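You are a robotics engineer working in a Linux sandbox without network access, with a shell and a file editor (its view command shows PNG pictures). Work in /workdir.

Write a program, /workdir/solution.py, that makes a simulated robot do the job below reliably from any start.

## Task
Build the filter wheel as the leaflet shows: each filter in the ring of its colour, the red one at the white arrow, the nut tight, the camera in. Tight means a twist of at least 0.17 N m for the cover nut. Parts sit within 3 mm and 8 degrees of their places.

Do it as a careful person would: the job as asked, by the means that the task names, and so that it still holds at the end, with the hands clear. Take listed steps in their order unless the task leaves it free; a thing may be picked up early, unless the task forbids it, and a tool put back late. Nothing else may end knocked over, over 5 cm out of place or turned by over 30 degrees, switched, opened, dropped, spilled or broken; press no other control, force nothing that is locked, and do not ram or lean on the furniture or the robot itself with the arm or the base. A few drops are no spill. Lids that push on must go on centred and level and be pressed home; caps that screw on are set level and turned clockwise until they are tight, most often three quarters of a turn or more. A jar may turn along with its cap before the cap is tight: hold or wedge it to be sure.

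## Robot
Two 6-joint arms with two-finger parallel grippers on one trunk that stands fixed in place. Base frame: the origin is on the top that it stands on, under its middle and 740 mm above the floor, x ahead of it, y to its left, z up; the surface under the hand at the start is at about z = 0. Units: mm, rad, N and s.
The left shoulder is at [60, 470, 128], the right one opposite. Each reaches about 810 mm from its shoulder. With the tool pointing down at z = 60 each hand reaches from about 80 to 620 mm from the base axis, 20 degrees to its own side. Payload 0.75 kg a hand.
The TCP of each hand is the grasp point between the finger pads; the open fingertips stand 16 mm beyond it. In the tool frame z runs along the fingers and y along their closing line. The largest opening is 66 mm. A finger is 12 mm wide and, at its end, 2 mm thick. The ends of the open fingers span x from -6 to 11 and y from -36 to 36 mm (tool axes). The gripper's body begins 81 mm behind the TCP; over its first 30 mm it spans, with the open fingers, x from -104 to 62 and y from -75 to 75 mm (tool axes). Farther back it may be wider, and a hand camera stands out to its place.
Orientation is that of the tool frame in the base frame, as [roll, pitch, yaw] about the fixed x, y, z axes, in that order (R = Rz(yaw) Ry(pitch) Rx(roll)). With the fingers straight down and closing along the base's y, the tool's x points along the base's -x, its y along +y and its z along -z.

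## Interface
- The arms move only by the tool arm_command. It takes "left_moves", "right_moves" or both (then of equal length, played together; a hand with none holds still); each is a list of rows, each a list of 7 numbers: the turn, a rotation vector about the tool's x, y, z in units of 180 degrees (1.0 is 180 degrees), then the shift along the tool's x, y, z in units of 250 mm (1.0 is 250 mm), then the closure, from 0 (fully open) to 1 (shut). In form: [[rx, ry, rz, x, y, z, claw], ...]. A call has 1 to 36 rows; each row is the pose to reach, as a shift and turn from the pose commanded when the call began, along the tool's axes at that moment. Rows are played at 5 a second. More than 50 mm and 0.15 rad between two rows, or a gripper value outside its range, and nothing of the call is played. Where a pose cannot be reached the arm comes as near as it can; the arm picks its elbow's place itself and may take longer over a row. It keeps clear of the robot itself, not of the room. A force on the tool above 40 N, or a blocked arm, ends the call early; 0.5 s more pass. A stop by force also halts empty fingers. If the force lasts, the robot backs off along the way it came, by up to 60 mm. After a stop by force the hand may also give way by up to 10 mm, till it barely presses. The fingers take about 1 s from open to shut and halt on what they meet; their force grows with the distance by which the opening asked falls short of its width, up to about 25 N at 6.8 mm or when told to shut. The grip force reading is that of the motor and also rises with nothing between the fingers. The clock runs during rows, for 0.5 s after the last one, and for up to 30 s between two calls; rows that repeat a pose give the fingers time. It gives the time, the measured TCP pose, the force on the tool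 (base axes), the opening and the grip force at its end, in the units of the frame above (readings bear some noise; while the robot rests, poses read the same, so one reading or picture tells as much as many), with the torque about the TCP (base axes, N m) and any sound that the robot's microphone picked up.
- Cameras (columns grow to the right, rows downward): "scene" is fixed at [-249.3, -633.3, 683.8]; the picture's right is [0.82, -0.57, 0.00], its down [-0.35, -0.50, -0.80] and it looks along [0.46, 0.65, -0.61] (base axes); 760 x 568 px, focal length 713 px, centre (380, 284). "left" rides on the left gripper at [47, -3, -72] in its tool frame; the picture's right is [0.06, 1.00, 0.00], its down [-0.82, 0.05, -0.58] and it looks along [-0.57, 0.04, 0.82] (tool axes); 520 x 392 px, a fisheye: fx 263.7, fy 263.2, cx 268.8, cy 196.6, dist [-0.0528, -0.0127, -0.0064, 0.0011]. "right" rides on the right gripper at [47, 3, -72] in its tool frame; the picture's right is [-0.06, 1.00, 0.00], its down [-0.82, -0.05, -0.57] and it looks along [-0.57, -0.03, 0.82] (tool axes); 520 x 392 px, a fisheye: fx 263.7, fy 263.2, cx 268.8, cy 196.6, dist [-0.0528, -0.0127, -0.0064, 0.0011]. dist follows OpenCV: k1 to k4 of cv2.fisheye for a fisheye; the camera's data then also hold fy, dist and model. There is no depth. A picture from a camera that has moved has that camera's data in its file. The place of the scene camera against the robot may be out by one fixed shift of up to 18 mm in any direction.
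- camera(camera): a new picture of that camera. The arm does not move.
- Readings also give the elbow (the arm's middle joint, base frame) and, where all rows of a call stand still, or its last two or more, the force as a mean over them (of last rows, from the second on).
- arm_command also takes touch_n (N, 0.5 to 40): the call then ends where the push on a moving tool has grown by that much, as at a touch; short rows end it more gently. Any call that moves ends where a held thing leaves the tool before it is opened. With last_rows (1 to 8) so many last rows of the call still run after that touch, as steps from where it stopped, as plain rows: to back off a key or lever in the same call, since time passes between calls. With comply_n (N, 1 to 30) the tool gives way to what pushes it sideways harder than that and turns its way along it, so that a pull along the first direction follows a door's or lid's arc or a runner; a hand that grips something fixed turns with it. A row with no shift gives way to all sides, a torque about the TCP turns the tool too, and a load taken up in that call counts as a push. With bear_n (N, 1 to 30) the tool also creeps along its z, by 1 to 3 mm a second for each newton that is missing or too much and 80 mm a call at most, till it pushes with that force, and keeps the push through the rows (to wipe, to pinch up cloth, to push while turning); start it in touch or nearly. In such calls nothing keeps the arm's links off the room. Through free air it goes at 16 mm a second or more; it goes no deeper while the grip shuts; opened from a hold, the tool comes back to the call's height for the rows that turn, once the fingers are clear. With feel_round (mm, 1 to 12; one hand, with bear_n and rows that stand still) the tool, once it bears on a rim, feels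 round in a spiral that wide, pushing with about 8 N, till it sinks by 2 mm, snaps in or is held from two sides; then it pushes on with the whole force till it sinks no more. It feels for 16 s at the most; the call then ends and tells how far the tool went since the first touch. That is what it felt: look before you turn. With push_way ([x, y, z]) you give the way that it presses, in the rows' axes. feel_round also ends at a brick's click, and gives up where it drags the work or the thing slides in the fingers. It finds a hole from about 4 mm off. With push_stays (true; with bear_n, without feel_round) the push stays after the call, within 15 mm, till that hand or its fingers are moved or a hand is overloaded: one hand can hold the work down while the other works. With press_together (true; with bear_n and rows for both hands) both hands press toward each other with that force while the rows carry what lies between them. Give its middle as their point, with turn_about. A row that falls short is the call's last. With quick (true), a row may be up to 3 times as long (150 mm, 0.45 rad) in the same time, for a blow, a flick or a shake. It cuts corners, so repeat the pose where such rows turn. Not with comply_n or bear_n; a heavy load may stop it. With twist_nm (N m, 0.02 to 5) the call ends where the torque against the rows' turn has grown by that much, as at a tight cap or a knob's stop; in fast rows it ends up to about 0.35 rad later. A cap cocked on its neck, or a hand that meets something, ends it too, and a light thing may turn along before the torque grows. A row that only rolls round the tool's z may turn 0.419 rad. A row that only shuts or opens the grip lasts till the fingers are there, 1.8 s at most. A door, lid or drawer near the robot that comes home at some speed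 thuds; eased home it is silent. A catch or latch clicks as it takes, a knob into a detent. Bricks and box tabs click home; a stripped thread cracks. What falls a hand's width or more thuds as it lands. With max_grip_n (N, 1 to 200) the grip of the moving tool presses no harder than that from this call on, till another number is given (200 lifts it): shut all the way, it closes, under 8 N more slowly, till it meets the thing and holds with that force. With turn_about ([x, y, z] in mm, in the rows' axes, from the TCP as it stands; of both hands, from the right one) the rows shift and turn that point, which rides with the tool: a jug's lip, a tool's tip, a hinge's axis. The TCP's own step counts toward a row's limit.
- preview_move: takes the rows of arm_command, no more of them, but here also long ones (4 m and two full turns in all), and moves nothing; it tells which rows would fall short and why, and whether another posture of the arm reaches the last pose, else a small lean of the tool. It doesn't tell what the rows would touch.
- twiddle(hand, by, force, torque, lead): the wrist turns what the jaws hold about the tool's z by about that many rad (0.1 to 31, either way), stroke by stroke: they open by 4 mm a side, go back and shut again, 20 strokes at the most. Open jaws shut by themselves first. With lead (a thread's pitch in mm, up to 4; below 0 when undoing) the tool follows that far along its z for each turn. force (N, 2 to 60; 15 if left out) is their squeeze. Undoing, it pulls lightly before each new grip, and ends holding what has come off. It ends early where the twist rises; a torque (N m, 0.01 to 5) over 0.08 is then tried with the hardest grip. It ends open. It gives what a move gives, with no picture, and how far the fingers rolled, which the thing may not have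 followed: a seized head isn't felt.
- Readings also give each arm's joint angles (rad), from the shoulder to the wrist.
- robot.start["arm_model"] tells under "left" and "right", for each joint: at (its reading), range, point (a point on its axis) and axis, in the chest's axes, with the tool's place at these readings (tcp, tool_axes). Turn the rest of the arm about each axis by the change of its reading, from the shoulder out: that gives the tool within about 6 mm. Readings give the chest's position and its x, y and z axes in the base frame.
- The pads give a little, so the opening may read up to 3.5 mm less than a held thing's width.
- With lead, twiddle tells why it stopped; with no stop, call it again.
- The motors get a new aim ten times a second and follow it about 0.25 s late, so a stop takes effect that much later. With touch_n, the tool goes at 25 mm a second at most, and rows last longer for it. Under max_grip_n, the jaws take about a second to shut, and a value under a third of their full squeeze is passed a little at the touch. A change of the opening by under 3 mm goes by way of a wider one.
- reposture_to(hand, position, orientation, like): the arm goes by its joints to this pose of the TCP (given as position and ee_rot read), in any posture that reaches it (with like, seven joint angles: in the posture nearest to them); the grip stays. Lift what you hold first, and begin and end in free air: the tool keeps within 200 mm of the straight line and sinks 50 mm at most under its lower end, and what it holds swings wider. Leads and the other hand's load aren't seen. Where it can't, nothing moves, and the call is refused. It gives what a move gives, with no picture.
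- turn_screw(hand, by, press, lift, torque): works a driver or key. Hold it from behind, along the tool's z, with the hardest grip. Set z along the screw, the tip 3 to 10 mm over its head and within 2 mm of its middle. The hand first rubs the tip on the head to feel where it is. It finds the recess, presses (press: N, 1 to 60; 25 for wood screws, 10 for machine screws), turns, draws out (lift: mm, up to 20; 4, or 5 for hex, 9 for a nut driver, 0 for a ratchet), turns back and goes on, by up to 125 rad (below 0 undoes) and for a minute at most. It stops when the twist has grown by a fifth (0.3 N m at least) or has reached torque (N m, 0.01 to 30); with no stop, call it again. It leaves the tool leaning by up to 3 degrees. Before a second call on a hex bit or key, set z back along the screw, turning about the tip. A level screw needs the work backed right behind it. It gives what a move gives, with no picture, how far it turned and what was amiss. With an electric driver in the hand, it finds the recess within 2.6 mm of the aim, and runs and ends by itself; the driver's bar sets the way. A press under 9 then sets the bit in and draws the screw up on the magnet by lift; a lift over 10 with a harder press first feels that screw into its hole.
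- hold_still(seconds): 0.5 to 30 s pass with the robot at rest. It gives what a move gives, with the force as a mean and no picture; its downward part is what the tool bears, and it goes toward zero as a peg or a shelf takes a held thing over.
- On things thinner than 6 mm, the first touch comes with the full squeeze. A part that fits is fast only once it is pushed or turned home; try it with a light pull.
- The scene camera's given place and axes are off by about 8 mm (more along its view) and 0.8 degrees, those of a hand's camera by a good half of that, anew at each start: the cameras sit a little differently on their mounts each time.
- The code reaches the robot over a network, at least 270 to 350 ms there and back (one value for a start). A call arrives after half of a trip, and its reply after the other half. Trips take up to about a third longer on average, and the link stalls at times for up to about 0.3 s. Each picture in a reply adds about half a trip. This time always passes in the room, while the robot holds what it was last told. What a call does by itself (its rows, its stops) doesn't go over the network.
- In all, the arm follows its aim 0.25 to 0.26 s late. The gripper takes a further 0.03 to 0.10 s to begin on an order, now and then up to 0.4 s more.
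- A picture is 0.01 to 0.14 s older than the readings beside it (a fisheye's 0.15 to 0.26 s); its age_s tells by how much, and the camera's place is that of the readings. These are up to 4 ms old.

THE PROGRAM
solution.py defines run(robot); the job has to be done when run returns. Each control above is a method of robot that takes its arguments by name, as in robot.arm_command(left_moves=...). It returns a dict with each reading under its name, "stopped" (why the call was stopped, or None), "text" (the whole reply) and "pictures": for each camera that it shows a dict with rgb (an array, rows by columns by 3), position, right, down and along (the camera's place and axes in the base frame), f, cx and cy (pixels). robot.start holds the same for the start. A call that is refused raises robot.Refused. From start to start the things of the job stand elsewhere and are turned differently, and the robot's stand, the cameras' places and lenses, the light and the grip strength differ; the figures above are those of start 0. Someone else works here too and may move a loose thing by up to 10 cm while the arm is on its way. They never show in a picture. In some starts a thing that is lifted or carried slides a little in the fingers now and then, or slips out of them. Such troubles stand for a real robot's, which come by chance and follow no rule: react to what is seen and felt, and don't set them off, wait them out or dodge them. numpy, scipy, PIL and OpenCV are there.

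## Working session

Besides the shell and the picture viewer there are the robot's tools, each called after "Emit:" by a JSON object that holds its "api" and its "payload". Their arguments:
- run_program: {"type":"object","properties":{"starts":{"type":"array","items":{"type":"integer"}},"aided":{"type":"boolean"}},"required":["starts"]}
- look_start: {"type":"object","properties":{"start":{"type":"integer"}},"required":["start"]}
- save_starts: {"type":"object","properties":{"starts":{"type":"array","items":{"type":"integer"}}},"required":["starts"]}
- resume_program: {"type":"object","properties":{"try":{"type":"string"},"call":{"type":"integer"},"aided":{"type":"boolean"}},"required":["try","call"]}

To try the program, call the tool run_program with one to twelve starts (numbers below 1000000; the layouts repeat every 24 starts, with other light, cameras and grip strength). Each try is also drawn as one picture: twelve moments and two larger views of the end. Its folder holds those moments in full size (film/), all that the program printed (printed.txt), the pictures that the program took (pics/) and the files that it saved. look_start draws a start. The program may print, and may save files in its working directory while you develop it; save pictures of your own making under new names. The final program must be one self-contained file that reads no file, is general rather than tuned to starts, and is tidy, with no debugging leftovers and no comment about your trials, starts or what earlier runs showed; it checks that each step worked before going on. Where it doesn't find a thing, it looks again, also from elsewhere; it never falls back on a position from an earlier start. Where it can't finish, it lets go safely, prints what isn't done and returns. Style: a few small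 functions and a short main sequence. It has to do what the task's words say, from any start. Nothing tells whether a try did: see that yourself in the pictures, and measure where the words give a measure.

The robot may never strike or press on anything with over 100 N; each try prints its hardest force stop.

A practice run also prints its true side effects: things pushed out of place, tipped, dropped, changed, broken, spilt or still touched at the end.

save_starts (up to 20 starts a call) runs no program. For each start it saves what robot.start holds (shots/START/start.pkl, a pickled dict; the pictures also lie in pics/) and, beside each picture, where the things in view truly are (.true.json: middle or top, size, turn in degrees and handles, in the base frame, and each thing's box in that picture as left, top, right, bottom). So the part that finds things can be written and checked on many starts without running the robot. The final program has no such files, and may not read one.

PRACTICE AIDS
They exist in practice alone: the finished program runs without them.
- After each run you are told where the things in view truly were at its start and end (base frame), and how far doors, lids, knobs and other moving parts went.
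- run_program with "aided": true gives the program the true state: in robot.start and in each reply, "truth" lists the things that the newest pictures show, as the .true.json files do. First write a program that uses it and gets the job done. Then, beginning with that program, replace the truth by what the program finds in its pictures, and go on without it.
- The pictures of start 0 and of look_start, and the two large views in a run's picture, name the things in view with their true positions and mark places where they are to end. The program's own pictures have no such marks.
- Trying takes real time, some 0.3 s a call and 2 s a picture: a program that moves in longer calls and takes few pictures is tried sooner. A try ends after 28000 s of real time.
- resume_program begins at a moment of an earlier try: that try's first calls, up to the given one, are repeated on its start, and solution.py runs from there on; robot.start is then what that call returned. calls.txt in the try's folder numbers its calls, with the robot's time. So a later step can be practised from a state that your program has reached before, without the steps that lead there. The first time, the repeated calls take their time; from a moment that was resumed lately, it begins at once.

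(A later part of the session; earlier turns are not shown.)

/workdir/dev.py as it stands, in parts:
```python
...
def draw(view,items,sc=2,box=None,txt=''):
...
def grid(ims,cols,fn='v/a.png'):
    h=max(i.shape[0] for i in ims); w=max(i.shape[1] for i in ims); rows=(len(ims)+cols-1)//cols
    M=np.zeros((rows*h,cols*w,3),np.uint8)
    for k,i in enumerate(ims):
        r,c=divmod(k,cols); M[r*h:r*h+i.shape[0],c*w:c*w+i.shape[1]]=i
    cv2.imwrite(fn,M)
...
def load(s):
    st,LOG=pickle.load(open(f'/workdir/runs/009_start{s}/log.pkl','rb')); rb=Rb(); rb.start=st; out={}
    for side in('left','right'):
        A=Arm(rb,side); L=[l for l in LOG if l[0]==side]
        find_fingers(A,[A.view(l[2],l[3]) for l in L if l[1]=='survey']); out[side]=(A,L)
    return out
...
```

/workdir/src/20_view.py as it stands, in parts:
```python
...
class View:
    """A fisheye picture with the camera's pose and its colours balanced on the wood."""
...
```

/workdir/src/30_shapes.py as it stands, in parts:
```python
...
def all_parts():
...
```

Emit:
{"api": "run_program", "payload": {"starts": [2,10,8], "aided": true}}

```text
start 2: the program crashed; ended at 452 s after 218 calls; force stops 0; side effects: wheel green is still touched; picture: runs/010_start2/film.png
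truly, at the start (base frame, mm): filter disc middle [285.0, 128.0, 20.0], turned -40.0 degrees; red filter middle [188.0, 295.0, 15.0], turned 35.0 degrees; yellow filter middle [193.0, 195.0, 15.0], turned -90.0 degrees; green filter middle [320.0, 240.0, 15.0], turned -90.0 degrees; blue filter middle [253.0, 238.0, 15.0], turned -90.0 degrees; purple filter middle [292.0, 391.0, 6.0], turned -156.0 degrees; wheel cover middle [269.0, -218.0, 25.0], turned -90.0 degrees; planet camera middle [323.0, -377.0, 39.0], turned 89.0 degrees; cover nut middle [186.0, -368.0, 17.0], turned 167.0 degrees; filter wheel leaflet middle [501.0, -90.0, 133.0], turned -90.0 degrees; wheel housing middle [265.0, -40.0, 39.0], turned -90.0 degrees; filter wheel board middle [265.0, -40.0, 5.0], turned -90.0 degrees; yellow plug middle [378.0, -466.0, 7.0], turned -90.0 degrees; yellow lead middle [263.0, -498.0, 3.0]; yellow plug middle [378.0, -530.0, 7.0], turned -90.0 degrees
truly, at the end (base frame, mm): filter disc middle [264.0, -32.0, 28.0], turned -90.0 degrees; red filter middle [188.0, 295.0, 15.0], turned 35.0 degrees; yellow filter middle [193.0, 195.0, 15.0], turned -90.0 degrees; green filter middle [320.0, 240.0, 109.0], turned -90.0 degrees; purple filter middle [250.0, 8.0, 25.0], turned -84.0 degrees; wheel cover middle [270.0, -218.0, 25.0], turned -90.0 degrees; planet camera middle [323.0, -377.0, 39.0], turned 89.0 degrees; cover nut middle [186.0, -368.0, 17.0], turned 167.0 degrees; yellow plug middle [378.0, -530.0, 7.0], turned -90.0 degrees; yellow plug middle [378.0, -466.0, 7.0], turned -90.0 degrees; red plug middle [376.0, -591.0, 7.0], turned -90.0 degrees; yellow lead middle [263.0, -498.0, 3.0]; red plug middle [376.0, -655.0, 7.0], turned -90.0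 degrees; red lead middle [263.0, -623.0, 3.0]; wheel housing middle [262.0, -32.0, 39.0], turned -89.0 degrees; filter wheel board middle [265.0, -40.0, 5.0], turned -90.0 degrees
Traceback (most recent call last):
  File "solution.py", line 842, in run
    try: _run(_Robot(robot))
         ~~~~^^^^^^^^^^^^^^^
  File "solution.py", line 786, in run
    bench.travel(arm, shifted(tool, (entry + 25) * Z))
    ~~~~~~~~~~~~^^^^^^^^^^^^^^^^^^^^^^^^^^^^^^^^^^^^^^
  File "solution.py", line 675, in travel
    if arm.move(stop, rest=int(stop is pose)):
       ~~~~~~~~^^^^^^^^^^^^^^^^^^^^^^^^^^^^^^
  File "solution.py", line 448, in move
    raise Trouble("a pose is out of reach")
<run_path>.Trouble: a pose is out of reach

start 10: the program crashed; ended at 480 s after 250 calls; force stops 2, the hardest at 48 N; side effects: none; picture: runs/010_start10/film.png
truly, at the start (base frame, mm): filter disc middle [285.0, 178.0, 20.0], turned -40.0 degrees; red filter middle [208.0, 411.0, 6.0], turned 38.0 degrees; yellow filter middle [94.0, 211.0, 6.0], turned -134.0 degrees; green filter middle [320.0, 290.0, 15.0], turned -90.0 degrees; blue filter middle [253.0, 288.0, 15.0], turned -90.0 degrees; purple filter middle [432.0, 355.0, 6.0], turned -15.0 degrees; wheel cover middle [269.0, -168.0, 25.0], turned -90.0 degrees; planet camera middle [317.0, -317.0, 39.0], turned 158.0 degrees; cover nut middle [187.0, -326.0, 17.0], turned 139.0 degrees; filter wheel leaflet middle [507.0, -37.0, 133.0], turned -89.0 degrees; wheel housing middle [264.0, 10.0, 39.0], turned -90.0 degrees; filter wheel board middle [265.0, 10.0, 5.0], turned -90.0 degrees; yellow plug middle [378.0, -416.0, 7.0], turned -90.0 degrees; yellow lead middle [263.0, -448.0, 3.0]; yellow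 plug middle [378.0, -480.0, 7.0], turned -90.0 degrees
truly, at the end (base frame, mm): filter disc middle [266.0, 10.0, 28.0], turned -87.0 degrees; red filter middle [208.0, 411.0, 6.0], turned 38.0 degrees; yellow filter middle [94.0, 211.0, 6.0], turned -134.0 degrees; green filter middle [262.0, 236.0, 15.0], turned -90.0 degrees; blue filter middle [298.0, 37.0, 25.0], turned -52.0 degrees; purple filter middle [251.0, 50.0, 25.0], turned -61.0 degrees; wheel cover middle [270.0, -168.0, 25.0], turned -90.0 degrees; planet camera middle [317.0, -317.0, 39.0], turned 158.0 degrees; cover nut middle [187.0, -326.0, 17.0], turned 139.0 degrees; wheel housing middle [265.0, 10.0, 39.0], turned -90.0 degrees; filter wheel board middle [265.0, 10.0, 5.0], turned -90.0 degrees; filter wheel leaflet middle [507.0, -37.0, 133.0], turned -89.0 degrees; yellow plug middle [378.0, -480.0, 7.0], turned -90.0 degrees; red plug middle [376.0, -541.0, 7.0], turned -90.0 degrees; yellow plug middle [378.0, -416.0, 7.0], turned -90.0 degrees; red plug middle [376.0, -605.0, 7.0], turned -90.0 degrees
Traceback (most recent call last):
  File "solution.py", line 842, in run
    try: _run(_Robot(robot))
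         ~~~~^^^^^^^^^^^^^^^
  File "solution.py", line 762, in run
    views, fit = inspect(bench, arm, part, part.pose)
                 ~~~~~~~^^^^^^^^^^^^^^^^^^^^^^^^^^^^^
  File "solution.py", line 731, in inspect
    bench.travel(arm, bench.easiest(arm, [gaze(arm, place, roll, lean, side, offset) for roll in rolls
    ~~~~~~~~~~~~^^^^^^^^^^^^^^^^^^^^^^^^^^^^^^^^^^^^^^^^^^^^^^^^^^^^^^^^^^^^^^^^^^^^^^^^^^^^^^^^^^^^^^
  File "solution.py", line 675, in travel
    if arm.move(stop, rest=int(stop is pose)):
       ~~~~~~~~^^^^^^^^^^^^^^^^^^^^^^^^^^^^^^
  File "solution.py", line 448, in move
    raise Trouble("a pose is out of reach")
<run_path>.Trouble: a pose is out of reach

start 8: the program ran to its end; ended at 646 s after 330 calls; force stops 0; side effects: none; picture: runs/010_start8/film.png
truly, at the start (base frame, mm): filter disc middle [285.0, 227.0, 20.0], turned -40.0 degrees; red filter middle [250.0, 461.0, 6.0], turned -179.0 degrees; yellow filter middle [193.0, 295.0, 15.0], turned -90.0 degrees; green filter middle [302.0, 351.0, 15.0], turned 101.0 degrees; blue filter middle [253.0, 338.0, 15.0], turned -90.0 degrees; purple filter middle [434.0, 399.0, 6.0], turned -46.0 degrees; wheel cover middle [163.0, -213.0, 25.0], turned 83.0 degrees; planet camera middle [424.0, -237.0, 30.0], turned 158.0 degrees; cover nut middle [151.0, -329.0, 8.0], turned 84.0 degrees; filter wheel leaflet middle [502.0, 49.0, 133.0], turned -88.0 degrees; wheel housing middle [264.0, 60.0, 39.0], turned -90.0 degrees; filter wheel board middle [265.0, 60.0, 5.0], turned -90.0 degrees; yellow plug middle [377.0, -366.0, 7.0], turned -90.0 degrees; yellow lead middle [263.0, -398.0, 3.0]; yellow plug middle [377.0, -430.0, 7.0], turned -90.0 degrees
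truly, at the end (base frame, mm): filter disc middle [263.0, 62.0, 28.0], turned -93.0 degrees; red filter middle [220.0, 65.0, 25.0], turned 33.0 degrees; yellow filter middle [247.0, 22.0, 27.0], turned -153.0 degrees; green filter middle [295.0, 36.0, 25.0], turned 108.0 degrees; blue filter middle [297.0, 85.0, 25.0], turned -165.0 degrees; purple filter middle [251.0, 102.0, 25.0], turned -140.0 degrees; wheel cover middle [163.0, -213.0, 25.0], turned 83.0 degrees; planet camera middle [424.0, -237.0, 30.0], turned 158.0 degrees; cover nut middle [151.0, -329.0, 8.0], turned 84.0 degrees; wheel housing middle [262.0, 62.0, 39.0], turned -90.0 degrees; filter wheel board middle [265.0, 60.0, 5.0], turned -90.0 degrees; red plug middle [376.0, -491.0, 7.0], turned -90.0 degrees; red plug middle [376.0, -555.0, 7.0], turned -90.0 degrees; yellow plug middle [377.0, -430.0, 7.0], turned -90.0 degrees; green plug middle [378.0, -616.0, 7.0], turned -90.0 degrees; red lead middle [263.0, -523.0, 3.0]
```

```bash
cd /workdir && cut -c1-330 runs/010_start8/log.txt
```

```text
  73  156 lead disc err [-0.3  0.6 -0.7] tilt 1.4/0 err [ -20.5 -154.9   21.2] tilt 13.2/0 err [-108.5 -440.3   40.3] tilt 2.8/0
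  73  156 lead cover err [ 7.3 -1.1  0.7] tilt 0.3/0 err [102.5 272.4  -1.9] tilt 1.0/0 err [129.7 433.2  -9.7] tilt 1.4/0
  73  156 lead nut err [ 40.4 625.2   4.8] tilt 10.8/0 err [ 222.8 -102.4    9.6] tilt 94.3/0 err [222.6 -38.3  13.5] tilt 89.7/0
  73  156 lead camera err [-4.2 -1.5  5.6] tilt 1.8/0
  73  156 lead red err [ 2.4 -0.1  6.7] tilt 1.9/0 err [ 121.4 -949.4    4.6] tilt 36.0/0 err [  122.  -1011.9     8.9] tilt 29.6/0
  73  156 lead yellow err [ 0.2  1.1 -0.8] tilt 7.9/0 err [ 178.  -721.6   -3.5] tilt 45.0/0 err [ 178.4 -658.2   -5.1] tilt 53.5/0
  73  156 lead green err [ 0.5  1.  -0.4] tilt 6.4/0 err [  25.8 -110.    -0.4] tilt 7.9/0 err [  72.2 -946.9    5.4] tilt 43.4/0
  73  156 lead blue err [-0.5  1.2 -1.5] tilt 3.0/0 err [ -29.8 -279.6   -1.3] tilt 22.6/0 err [ 38.7 -71.1   1.3] tilt 34.5/0
  73  156 lead purple err [-0.9  2.1  7.2] tilt 4.2/0 err [-190.2 -151.7    9.6] tilt 32.5/0
  73  156 ===== disc
  79  191 seen 0.83 err [-0.3  0.4  0.2] tilt 0.3/0
  79  191 cost 3.2 lean 0.0
  83  200 hover 0.82 err [-0.2  0.4  0.4] tilt 0.1/0
  92  214 at grip [ 0.1  0.5 -0.8  0.1  0.  -0. ]
  93  215 gripped 19.0 33.3
  95  217 in hand disc 0.70 [-0.2  0.1 -0.4 -0.2  0.2  0. ] open 19.0
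  99  223 in hand disc 0.82 [ 0.   0.   0.1 -0.1  0.1 -0. ] open 19.0
 108  235 over seat [ 0.3  0.2 55.5  0.  -0.1 -0.1] [-2.3  4.2 -2.3]
 109  235 ([266.0, 60.0, 82.0], -90.0, 0, [72.0, 93.0])
 110  237   h 49.7 [-0.8  0.4 49.9  0.2  0.1  0.4] [ 1.4 -1.6 -0.3]
 111  239   h 45.7 [-0.4 -0.9 46.3 -0.1  0.1 -0.1] [-0.2 -1.8  0.8]
 112  240   h 41.7 [-0.5  0.4 41.6 -0.1 -0.  -0.1] [ 0.2 -0.3  0.6]
 113  242   h 37.7 [ 0.5  0.3 37.1 -0.1 -0.2  0.1] [-0.8 -0.5 -0.6]
 114  243   h 33.7 [-0.4  0.  33.7  0.   0.1 -0.5] [-0.3 -1.2 -0.3]
 115  245   h 29.7 [ 0.2  0.  30.4  0.  -0.   0.5] [-0.8  0.   0.2]
 116  246   h 25.7 [ 0.1  0.2 26.1 -0.  -0.2  0.2] [-1.   0.   0.4]
 117  248   h 21.7 [-0.2 -0.3 20.3  0.2  0.2 -0.3] [-0.1  0.6 -0.3]
 118  249   h 17.7 [-0.2  0.2 17.2 -0.   0.1  0.3] [-1.  -0.3  0. ]
 119  251   h 13.7 [-0.1  0.  15.   0.1  0.1 -0.5] [-1.7  0.   0.3]
 120  252   h 9.7 [ 0.2 -0.2 10.4  0.  -0.   0.1] [-0.6 -0.3 -0.1]
 121  254   h 5.7 [ 0.2  0.   5.1  0.1 -0.1  0.1] [-1.  -1.  -0.4]
 122  255   h 1.7 [-0.  -0.6  1.3 -0.1 -0.1  0. ] [-1.4  0.1  1.1]
 123  256   h -2.3 [-0.1 -0.5  0.6 -0.2 -0.1  0.1] [-1.  -0.5 11.4]
 124  256 in hand disc 0.80 [ 0.1  0.1 -0.1  0.1 -0.   0. ] open 19.0
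 124  256 ([266.0, 60.0, 28.0], -90.0, 0, [17.0, 38.0]) now [-0.  -0.2  0.7 -0.4 -0.  -0. ]
 125  259 released [-1.  -0.9 -0.9 -0.4  0.3 -0.1]
 128  263 after 0.78 [ 0.  -0.2  0.4 -0.3 -0.1 -0. ] ([266.0, 60.0, 28.0], -90.0, 0, [17.0, 38.0]) ([266.0, 60.0, 28.0], -90.0, 0, [17.0, 38.0]) ([265.0, 60.0, 39.0], -90.0, 0, [9.0, 68.0])
 128  263 ===== purple
 135  274 seen 0.85 err [0.3 1.4 1.2] tilt 0.5/0
 135  274 cost 8.7 lean 0.0
 139  281 hover 0.81 err [0.2 1.3 1.4] tilt 0.8/0
 142  287 at grip [ 0.  -0.  -0.   0.1  0.1 -0. ]
 143  289 gripped 30.2 33.3
 145  291 in hand purple 0.78 [-0.5  0.  -1.2 -0.2 -1.1 -0. ] open 30.2
 145  291 detour
 150  299 in hand purple 0.60 [ 0.1  0.1 -0.  -0.1  0.2 -0. ] open 30.2
 159  312 over seat [-0.4  0.5  8.4  0.2  0.1  0.1] [ 1.9 -3.8 -0.5]
 160  312 ([252.0, 100.0, 33.0], -138.0, 0, [26.0, 39.0])
 161  314   h 4 [-1.2 -0.2  5.  -0.  -0.1  0.1] [ 1.3 -0.3  1.9]
 162  315   h 0 [-0.1 -0.6  0.8 -0.3  0.1 -0. ] [-0.1 -0.2  6.6]
 163  317   h -4 [-0.1 -0.6  0.7 -0.3  0.1 -0. ] [-0.6  1.2 10. ]
 164  334    > arm_command None | left joints allow a turn about the tool's z of: [2.269, -3.665] the left tool went since the first touch: [0.2, -0.3, -0.7]
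 164  334   felt [-0.1 -0.7  0.3  0.5  0.   1.6] [-4.   5.2  9. ]
 165  334 in hand purple 0.63 [-0.4 -0.  -0.6 -0.1 -1.7 -0. ] open 30.2
 165  334 ([253.0, 99.0, 25.0], -137.0, 1, [19.0, 32.0]) now [-0.1 -0.5  0.5 -1.3  0.5  1.5]
 166  336 released [ 0.  -2.4  0.5 -1.2  0.3  1.6]
 169  340 after 0.55 [ 0.3 -1.3 -0.8 -3.   1.  -0. ] ([253.0, 99.0, 25.0], -137.0, 0, [19.0, 32.0]) ([266.0, 59.0, 28.0], -90.0, 0, [17.0, 38.0]) ([265.0, 60.0, 39.0], -90.0, 0, [9.0, 68.0])
 169  340 ===== blue
 176  351 seen 0.80 err [0.5 0.6 0.5] tilt 1.2/0
 176  351 cost 8.2 lean 0.0
 180  359 hover 0.76 err [0.3 0.5 0.9] tilt 0.4/0
 183  365 at grip [ 0.5 -0.3 -0.2 -0.3 -0.2  0.3]
 184  367 gripped 30.4 33.0
 186  369 in hand blue 0.73 [-1.   0.1 -0.2  0.1 -1.3  0. ] open 30.4
 190  375 in hand blue 0.60 [ 0.3 -0.1 -0.   0.1  1.   0. ] open 30.4
 196  384 over seat [ 0.1 -0.   9.2 -0.2 -0.1 -0.1] [ 3.1 -4.  -2.8]
 197  384 ([300.0, 84.0, 34.0], -164.0, 0, [28.0, 40.0])
 198  386   h 4 [-0.5  0.5  5.6  0.3  0.   0. ] [0.5 1.1 0.6]
 199  388   h 0 [ 0.1 -1.3  3.3 -0.2 -0.  -0.1] [-1.8  0.4  3.2]
 200  389   h -4 [ 0.3 -1.2  0.3 -0.2 -0.   0. ] [-0.7  1.9 12.6]
 201  406    > arm_command None | left joints allow a turn about the tool's z of: [2.094, -3.84] the left tool went since the first touch: [0.1, -0.1, -1.3]
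 201  406   felt [ 0.4 -1.  -1.1  0.1  0.3  0.8] [-6.3  8.   8.2]
 202  406 in hand blue 0.62 [-0.4  0.  -0.9 -0.1 -1.3 -0. ] open 30.2
 202  406 ([300.0, 84.0, 25.0], -161.0, 0, [19.0, 32.0]) now [ 0.4 -1.1 -0.4 -1.3  0.7  0.8]
 203  408 released [ 0.1 -2.5 -0.2 -1.2  0.6  0.8]
 206  412 after 0.54 [ 1.  -2.6 -1.1 -6.6  0.3 -0.1] ([301.0, 83.0, 25.0], -162.0, 0, [19.0, 32.0]) ([267.0, 60.0, 28.0], -91.0, 0, [17.0, 38.0]) ([265.0, 59.0, 39.0], -90.0, 0, [9.0, 68.0])
 206  412 ===== green
 213  424 seen 0.80 err [ 0.6 -0.7  0.5] tilt 1.2/0
 213  424 cost 6.3 lean 0.0
 217  431 hover 0.80 err [ 0.6 -0.6  0.5] tilt 1.4/0
 223  441 at grip [ 0.4 -0.  -0.2 -0.  -0.2  0.2]
 224  442 gripped 30.4 33.4
 226  444 in hand green 0.76 [ 0.1  0.1 -1.   0.3 -1.1  0. ] open 30.4
 230  450 in hand green 0.70 [ 0.2 -0.  -0.1  0.2  0.3  0. ] open 30.4
 239  463 over seat [ 0.6 -0.4  9.1 -0.2 -0.1 -0.1] [ 0.1 -2.4 -1.2]
 240  463 ([300.0, 35.0, 34.0], 112.0, 1, [27.0, 40.0])
 241  465   h 4 [-0.9  0.8  4.5 -0.1  0.1  0.3] [-0.2 -0.4  4.8]
 242  466   h 0 [ 0.  -0.5  1.1 -0.1  0.  -0.8] [-0.4  0.1  4.6]
 243  468   h -4 [ 0.7 -1.3  0.4 -0.2 -0.1  0.5] [-0.6  0.5 11.3]
 244  485    > arm_command None | left joints allow a turn about the tool's z of: [3.84, -2.269] the left tool went since the first touch: [-0.8, 5.4, -0.5]
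 244  485   felt [-0.1  4.2 -0.1 -1.1 -0.3 -0.1] [ 2.4 -9.7  7.6]
 245  485 in hand green 0.62 [-0.2 -0.1 -0.3 -0.2  0.1 -0. ] open 30.2
 245  485 ([299.0, 39.0, 25.0], 110.0, 0, [19.0, 32.0]) now [ 0.2  4.1 -0.3 -0.8 -0.2 -0. ]
 246  488 released [-0.3  2.4  0.5 -1.2 -0.1  0.1]
 249  492 after 0.40 [ -0.3  -0.1   1.4 -21.6   0.5  -0.1] ([299.0, 40.0, 25.0], 111.0, 0, [19.0, 32.0]) ([265.0, 63.0, 28.0], -89.0, 0, [17.0, 38.0]) ([264.0, 63.0, 39.0], -90.0, 0, [9.0, 68.0])
 249  492 ===== yellow
 256  502 seen 0.80 err [0.1 3.1 0.6] tilt 2.5/0
 256  502 cost 6.1 lean 0.0
 260  510 hover 0.77 err [0.  3.2 0.8] tilt 1.9/0
 268  522 at grip [ 0.3  0.1  0.3 -0.3 -0.2 -0.2]
 269  524 gripped 30.4 32.7
 271  525 in hand yellow 0.84 [-0.8  0.1 -1.  -0.1 -2.5 -0. ] open 30.4
 275  532 in hand yellow 0.73 [ 0.3  0.  -0.2 -0.2  0.4 -0. ] open 30.4
 282  542 over seat [-0.1  0.1  9.6 -0.  -0.   0.4] [ 0.2 -0.4  2.2]
 283  542 ([253.0, 20.0, 34.0], -151.0, 1, [28.0, 41.0])
 284  544   h 4 [ 1.  -0.9  4.7  0.1 -0.2  0. ] [ 1.5 -0.2  2.8]
 285  545   h 0 [ 0.9 -1.   4.3 -0.2 -0.2 -0.2] [ 0.1 -1.5 11.1]
 286  562    > arm_command None | left joints allow a turn about the tool's z of: [2.269, -3.665] the left tool went since the first touch: [-4.6, 1.8, -3.2]
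 286  562   felt [-3.7  1.2  1.2  1.1 -0.1 -0.1] [-3.6 14.5 10. ]
 287  562 in hand yellow 0.65 [-0.5 -0.  -1.6 -0.2 -9.  -0.1] open 30.4
 287  562 ([249.0, 21.0, 27.0], -151.0, 11, [17.0, 37.0]) now [-3.9  1.   2.5 -7.8  2.3  0.1]
 288  564 released [-9.6 -5.9  1.3 -8.5  2.3 -0.4]
 291  568 after 0.58 [ -0.6   1.2   3.6  -8.4 -12.1   4.4] ([249.0, 21.0, 27.0], -151.0, 12, [16.0, 38.0]) ([263.0, 61.0, 28.0], -91.0, 0, [17.0, 38.0]) ([262.0, 62.0, 39.0], -89.0, 0, [9.0, 68.0])
 291  568 ===== red
 298  581 seen 0.74 err [0.4 3.2 0.9] tilt 7.1/0
 298  581 cost 8.6 lean 0.0
 302  587 hover 0.71 err [0.1 2.4 1.5] tilt 1.6/0
 306  594 at grip [ 0.4 -0.5  0.5  0.   0.3  0.3]
 307  596 gripped 30.4 33.1
 309  598 in hand red 0.88 [-0.5 -0.  -0.2 -0.2 -0.3 -0. ] open 30.4
 314  608 in hand red 0.77 [-1.1  0.1 -0.3 -0.   1.3  0. ] open 30.2
 321  618 over seat [ 0.2  0.1  8.6 -0.1  0.1  0.1] [ 0.  -0.4  1.1]
 322  618 ([224.0, 60.0, 33.0], 32.0, 1, [26.0, 40.0])
 323  620   h 4 [-0.  -1.   4.8 -0.  -0.3  0.1] [-0.6  0.6  3.6]
 324  622   h 0 [-0.  -1.2  4.6 -0.3 -0.1 -0. ] [-0.5  0.1 12.9]
 325  639    > arm_command None | left joints allow a turn about the tool's z of: [1.745, -4.189] the left tool went since the first touch: [-3.5, 5.8, -5.0]
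 325  639   felt [-3.7  4.7 -0.5 -0.5  0.3 -0.4] [-4.   6.4 11.5]
 326  639 in hand red 0.62 [-0.5  0.  -0.7  0.  -0.2 -0. ] open 30.2
 326  639 ([220.0, 64.0, 25.0], 33.0, 0, [19.0, 32.0]) now [-3.6  4.7  0.2 -0.7  0.7 -0.4]
 327  642 released [-3.6  3.4  0.6 -0.8  0.4 -0.4]
 330  646 after 0.40 [  1.5   3.8   4.5  -7.8 -15.3   0.5] ([220.0, 65.0, 25.0], 33.0, 0, [19.0, 32.0]) ([263.0, 62.0, 28.0], -93.0, 0, [17.0, 38.0]) ([262.0, 62.0, 39.0], -90.0, 0, [9.0, 68.0])
 330  646 cpu 58.5
```

View /workdir/runs/010_start8/film.png

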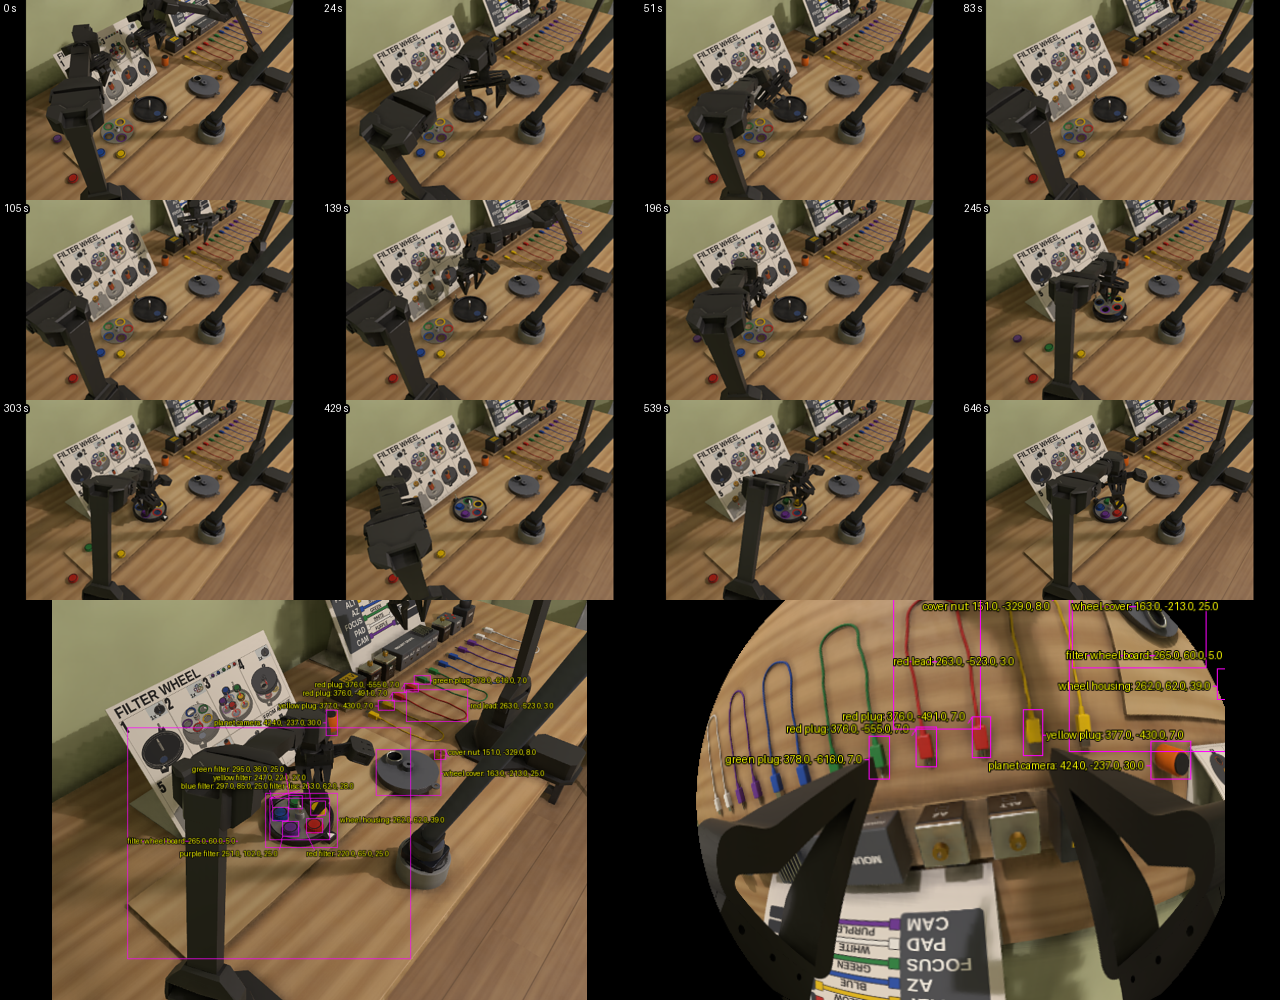

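```bash
cd /workdir && for s in 2 10; do grep -v "  h [0-9][0-9]" runs/010_start$s/log.txt | cut -c1-260 | sed -n '3,200p' | grep -v "in hand\|lead [cbgpry]"; done
```

```text
  73  153 lead nut err [191.  -97.    6.5] tilt 90.2/0 err [ 192.  -160.5   -6.9] tilt 82.7/0 err [  9.1 564.8  11. ] tilt 61.1/0
  73  153 ===== disc
  79  188 seen 0.81 err [ 1.1 -0.9  0. ] tilt 0.2/0
  79  188 cost 4.5 lean 0.0
  82  196 hover 0.79 err [ 0.9 -0.8  0.3] tilt 0.2/0
  87  204 at grip [-0.4  0.5 -0.2  0.2 -0.2  0.2]
  88  206 gripped 19.5 30.0
 103  226 over seat [ 0.3 -0.2 56.4  0.1 -0.2 -0.2] [-0.5  1.2 -0.4]
 104  226 ([265.0, -40.0, 83.0], -90.0, 0, [73.0, 94.0])
 110  242    > arm_command stopped in row 3 (left hand): it sank and bears again, or is held from two sides; the commanded pose is now the measured one | left joints allow a turn about the tool's z of: [2.618, -3.316] the left tool went since the first touch: 
 110  242   felt [-0.7  0.6  0.1 -1.2 -0.1  0.4] [-1.2  3.4 -2.2]
 111  242 ([265.0, -39.0, 28.0], -90.0, 0, [17.0, 38.0]) now [-1.   1.9  0.4 -0.2 -0.3  0.3]
 112  244 released [-0.7  1.8  0.4 -0.  -0.2  0.4]
 115  248 after 0.86 [-0.6  1.7  0.2 -0.1 -0.2  0.3] ([265.0, -39.0, 28.0], -90.0, 0, [17.0, 38.0]) ([265.0, -39.0, 28.0], -90.0, 0, [17.0, 38.0]) ([264.0, -39.0, 39.0], -90.0, 0, [9.0, 68.0])
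 115  248 ===== purple
 122  259 seen 0.84 err [ 3.6  1.  -0.3] tilt 1.3/0
 122  259 cost 8.9 lean 0.0
 126  267 hover 0.79 err [ 3.5  0.9 -0.1] tilt 2.2/0
 130  274 at grip [ 0.3  0.  -0.9  0.1 -0.2  0.1]
 131  276 gripped 30.3 30.4
 146  296 over seat [-0.5  1.1  8.3  0.1  0.1 -0.2] [-2.1  3.   0.2]
 147  296 ([251.0, 2.0, 33.0], -83.0, 1, [27.0, 40.0])
 148  298   h 4 [ 0.1  0.2  5.7 -0.1 -0.2 -0.1] [-0.5 -0.8  1.2]
 149  300   h 0 [-0.4  0.6  0.6  0.2  0.1  0.2] [1.1 2.9 5.2]
 150  301   h -4 [-0.7 -0.6  0.6 -0.1  0.1  0. ] [-1.8  3.4  9.2]
 151  318    > arm_command None | left joints allow a turn about the tool's z of: [4.887, -1.047] the left tool went since the first touch: [-1.2, 8.0, -0.4]
 151  318   felt [-1.3  6.7  0.3 -2.2 -0.4 -1.5] [ 0.7 -1.4  5.6]
 152  318 ([250.0, 8.0, 26.0], -84.0, 1, [19.0, 32.0]) now [-0.7  6.7  0.4 -1.2 -1.  -1.5]
 153  320 released [-0.8  5.9  0.5 -1.4 -1.1 -1.5]
 156  325 after 0.25 [-1.2  1.9  4.9 -6.8 -0.1 -0.9] ([249.0, 9.0, 25.0], -84.0, 0, [19.0, 32.0]) ([263.0, -31.0, 28.0], -89.0, 0, [17.0, 38.0]) ([262.0, -32.0, 39.0], -89.0, 0, [9.0, 68.0])
 156  325 ===== blue
 163  336 seen 0.87 err [2.1 8.4 0.8] tilt 0.7/0
 163  336 cost 8.1 lean 0.0
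 167  344 hover 0.83 err [1.8 8.5 1.1] tilt 0.4/0
 171  351 at grip [-0.1  0.  -0.5  0.1  0.1 -0.2]
 172  353 gripped 30.3 29.7
 187  374 over seat [-0.7  1.   6.8  0.2  0.1 -0.5] [0.1 0.8 0.1]
 188  374 ([298.0, -12.0, 32.0], -3.0, 0, [26.0, 38.0])
 189  376   h 4 [-0.5 -0.3  4.1 -0.2 -0.  -0. ] [ 0.6 -0.5  3.6]
 190  377   h 0 [ 0.1 -0.7  3.7 -0.4 -0.2  0.4] [ 2.4 -3.4  8.5]
 191  394    > arm_command None | left joints allow a turn about the tool's z of: [4.538, -1.396] the left tool went since the first touch: [-0.3, 0.1, -0.3]
 191  394   felt [-0.1 -0.8  3.4 -1.1 -0.7 -0.1] [ 3.3 -3.6  7.8]
 192  396   h -4 [-0.5 -0.1  3.5 -0.6 -0.2  0.3] [-0.4 -0.9 14. ]
 193  413    > arm_command None | left joints allow a turn about the tool's z of: [4.712, -1.396] the left tool went since the first touch: [-1.5, 0.0, -0.2]
 193  413   felt [-2.3  0.4  3.4  0.4  0.3  0.7] [-0.1  0.9  5.6]
 194  413 ([296.0, -13.0, 29.0], -2.0, 0, [23.0, 36.0]) now [-1.9  0.2  3.9  0.1  0.4  0.7]
 195  416 released [-2.5  0.7  3.9  0.2  0.5  0.7]
 198  420 after 0.25 [-2.6  0.4  6.2 -4.1 -1.1 -1.2] ([296.0, -10.0, 28.0], -3.0, 22, [15.0, 40.0]) ([264.0, -32.0, 28.0], -90.0, 0, [17.0, 38.0]) ([262.0, -32.0, 39.0], -89.0, 0, [9.0, 68.0])
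 198  420 ===== green
 205  431 seen 0.82 err [ 2.5  7.8 -0.2] tilt 0.9/0
 205  431 cost 16.4 lean 0.0
 209  438 hover 0.79 err [2.4 7.7 0.3] tilt 2.2/0
 214  446 at grip [ 0.  -0.5  0.4 -0.   0.2  0. ]
 215  448 gripped 30.3 29.4
 218  452 cpu 53.2
  73  155 lead nut err [-4.2 -0.4  0.2] tilt 2.1/0 err [183.3 -90.7  10.3] tilt 79.5/0 err [-91.8 538.8   8.2] tilt 64.8/0
  73  155 ===== disc
  79  190 seen 0.82 err [ 3.7 -0.6  1.1] tilt 0.5/0
  79  190 cost 3.2 lean 0.0
  82  197 hover 0.82 err [ 3.7 -0.6  1.6] tilt 0.5/0
  85  203 at grip [-0.3  0.3 -0.4  0.   0.1 -0.1]
  86  205 gripped 19.3 33.0
 101  225 over seat [ 1.4  0.2 54.5  0.  -0.3  0.4] [-1.1  2.6 -3. ]
 102  225 ([268.0, 9.0, 82.0], -90.0, 0, [70.0, 93.0])
 108  242    > arm_command stopped in row 3 (left hand): it sank and bears again, or is held from two sides; the commanded pose is now the measured one | left joints allow a turn about the tool's z of: [2.618, -3.491] the left tool went since the first touch: 
 108  242   felt [-0.2  0.1 23.4 -0.1  0.1  0.2] [-1.1  0.6 -1.9]
 113  252    > arm_command stopped in row 3 (left hand): it sank and bears again, or is held from two sides; the commanded pose is now the measured one | left joints allow a turn about the tool's z of: [2.443, -3.491] the left tool went since the first touch: 
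 113  252   felt [ 0.8 -1.7  0.  -0.9 -0.2 -0.4] [ 0.8 -2.8  2.2]
 114  252 ([267.0, 8.0, 28.0], -90.0, 0, [17.0, 38.0]) now [ 1.7 -2.1  0.6  0.4 -0.4 -0.1]
 115  254 released [ 0.4  0.   0.5  0.9 -0.3 -0.1]
 118  258 after 0.78 [ 1.3 -2.1  0.4  0.4 -0.4 -0.1] ([267.0, 8.0, 28.0], -90.0, 0, [17.0, 38.0]) ([267.0, 8.0, 28.0], -90.0, 0, [17.0, 38.0]) ([266.0, 8.0, 39.0], -90.0, 0, [9.0, 68.0])
 118  258 ===== purple
 125  269 seen 0.80 err [ 6.8 -4.9  3.9] tilt 1.0/0
 125  269 cost 6.8 lean 0.0
 129  277 hover 0.74 err [ 6.5 -5.2  5. ] tilt 0.7/0
 134  285 at grip [-0.2 -0.2 -0.6  0.1  0.1 -0.4]
 135  287 gripped 30.2 32.9
 150  308 over seat [ 0.6  0.6  9.1  0.3 -0.2 -0.1] [-0.2 -0.2  0. ]
 151  308 ([253.0, 47.0, 34.0], -64.0, 1, [28.0, 41.0])
 152  310   h 4 [-1.9  1.6  4.1  0.1  0.2 -0. ] [-0.5 -0.3  1.5]
 153  311   h 0 [ 1.3  1.   0.4  0.1 -0.1  0.1] [-1.   2.3  2.3]
 154  312   h -4 [ 1.3  0.9  0.3  0.  -0.2  0.1] [-0.4  3.6  8.5]
 155  329    > arm_command None | left joints allow a turn about the tool's z of: [2.793, -3.142] the left tool went since the first touch: [-1.3, 2.9, -2.0]
 155  329   felt [ 0.1  3.5 -2.1 -1.3 -0.4 -0.8] [ 3.1 -8.6  7.1]
 156  329 ([253.0, 50.0, 25.0], -64.0, 0, [19.0, 32.0]) now [ 0.8  2.2 -1.  -2.8 -0.8 -0.6]
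 157  332 released [-5.8  2.6 -0.7 -2.5 -0.6 -0.9]
 160  336 after 0.57 [ 0.2  3.3  0.4  1.2 -0.6 -0.3] ([252.0, 50.0, 25.0], -64.0, 0, [19.0, 32.0]) ([266.0, 10.0, 28.0], -90.0, 0, [17.0, 38.0]) ([265.0, 10.0, 39.0], -90.0, 0, [9.0, 68.0])
 160  336 ===== blue
 167  346 seen 0.84 err [6.3 0.9 1.1] tilt 0.4/0
 167  346 cost 5.0 lean 0.0
 171  353 hover 0.75 err [6.  0.8 2.5] tilt 0.3/0
 179  366 at grip [-0.3  0.2  0.6  0.  -0.1  0.3]
 180  367 gripped 30.2 32.9
 195  388 over seat [ 0.7 -1.1  9.3 -0.2 -0.1  0.1] [ 0.1  1.6 -1.4]
 196  388 ([301.0, 32.0, 35.0], -55.0, 1, [29.0, 41.0])
 197  389   h 4 [-0.9 -0.4  5.6 -0.3  0.  -0.1] [0.9 0.  2. ]
 198  391   h 0 [-1.  -0.6  3.7 -0.2  0.   0. ] [-0.7 -0.3  8.6]
 199  408    > arm_command None | left joints allow a turn about the tool's z of: [3.84, -2.269] the left tool went since the first touch: [-0.7, 4.7, -2.8]
 199  408   felt [-0.9  3.6  0.6 -1.2 -1.3  0.8] [ 7.3 -9.6  6.3]
 200  408 ([298.0, 36.0, 27.0], -52.0, 6, [18.0, 36.0]) now [-1.1  3.7  0.8 -0.4  4.3  0.9]
 201  410 released [-6.7  7.5 -3.2  0.7  4.8  0.5]
 204  414 after 0.57 [-0.5  3.4 -1.  -2.3 -1.7 -0.9] ([298.0, 37.0, 25.0], -52.0, 0, [19.0, 32.0]) ([266.0, 10.0, 28.0], -87.0, 0, [17.0, 38.0]) ([265.0, 10.0, 39.0], -90.0, 0, [9.0, 68.0])
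 204  414 ===== green
 211  424 seen 0.43 err [12.6  6.1  2.9] tilt 5.0/0
 211  424 cost 8.8 lean 0.0
 215  432 hover 0.28 err [27.7 17.8  2.6] tilt 2.5/0
 221  442    > arm_command stopped in row 2 (left hand): the force on the tool passed its limit at 42 N (the readings are from after the stop); the commanded pose is now the measured one | left joints allow a turn about the tool's z of: [2.793, -3.142] stops s
 226  448 at grip [ 2.5 -2.1  4.8 -0.6 -0.7  0.3]
 227  450    > arm_command stopped in row 1 (left hand): the force on the tool passed its limit at 48 N (the readings are from after the stop); the commanded pose is now the measured one | left joints allow a turn about the tool's z of: [2.793, -3.142] stops s
 227  450 gripped 27.2 1.9
 240  467 over seat [-0.  -0.2  8.5 -0.1  0.  -0.4] [ 2.5 -1.8  0.6]
 241  467 ([262.0, 236.0, 15.0], -90.0, 0, [9.0, 22.0])
 242  469   h 4 [-2.5  1.7  0.4  0.4  0.1 -0. ] [0.7 0.  2.3]
 243  470   h 0 [-1.3  1.  -3.2  0.6  0.4  0.1] [-1.3  3.1 -0.1]
 244  472   h -4 [ 0.8 -1.4 -4.4 -0.2 -0.   0. ] [-1.1  2.7  0.1]
 245  472 ([262.0, 236.0, 15.0], -90.0, 0, [9.0, 22.0]) now [ 1.6 -2.2 -4.1  0.1  0.4  0. ]
 246  474 released [ 1.7 -1.1 -5.7  0.3  0.2  0. ]
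 249  478 after 0.14 [ -3.2   1.2   3.6 -10.1   4.4 -10.8] ([262.0, 236.0, 15.0], -90.0, 0, [9.0, 22.0]) ([266.0, 10.0, 28.0], -87.0, 0, [17.0, 38.0]) ([265.0, 10.0, 39.0], -90.0, 0, [9.0, 68.0])
 249  478 ===== yellow
 250  480 cpu 54.3
```

```bash
cd /workdir && cat > sh.py <<'E'
from dev import *
# usage: sh.py rundir [tags] [names] [box]
P=all_parts(); ims=[]
a=sys.argv+['']*4
for d in a[1].split(','):
  for c,tag,n,pic,pose,clear,fit in pickle.load(open(f'runs/{d}/shots.pkl','rb')):
    if (a[2] and tag not in a[2].split(',')) or (a[3] and n not in a[3].split(',')): continue
    v=View(pic,pose); v.clear=clear; box=int(a[4] or 70)
    ims.append(draw(v,[(P[n].shape,fit[0])] if fit else [],sc=min(3,140/box) if box else 1,box=box if fit and box else None,txt='%d %s %s %.2f'%(c,tag,n,fit[1] if fit else 0)))
print(len(ims)); grid(ims[-30:],5)
E
python3 sh.py 010_start8 hand,after
```

```text
24
```

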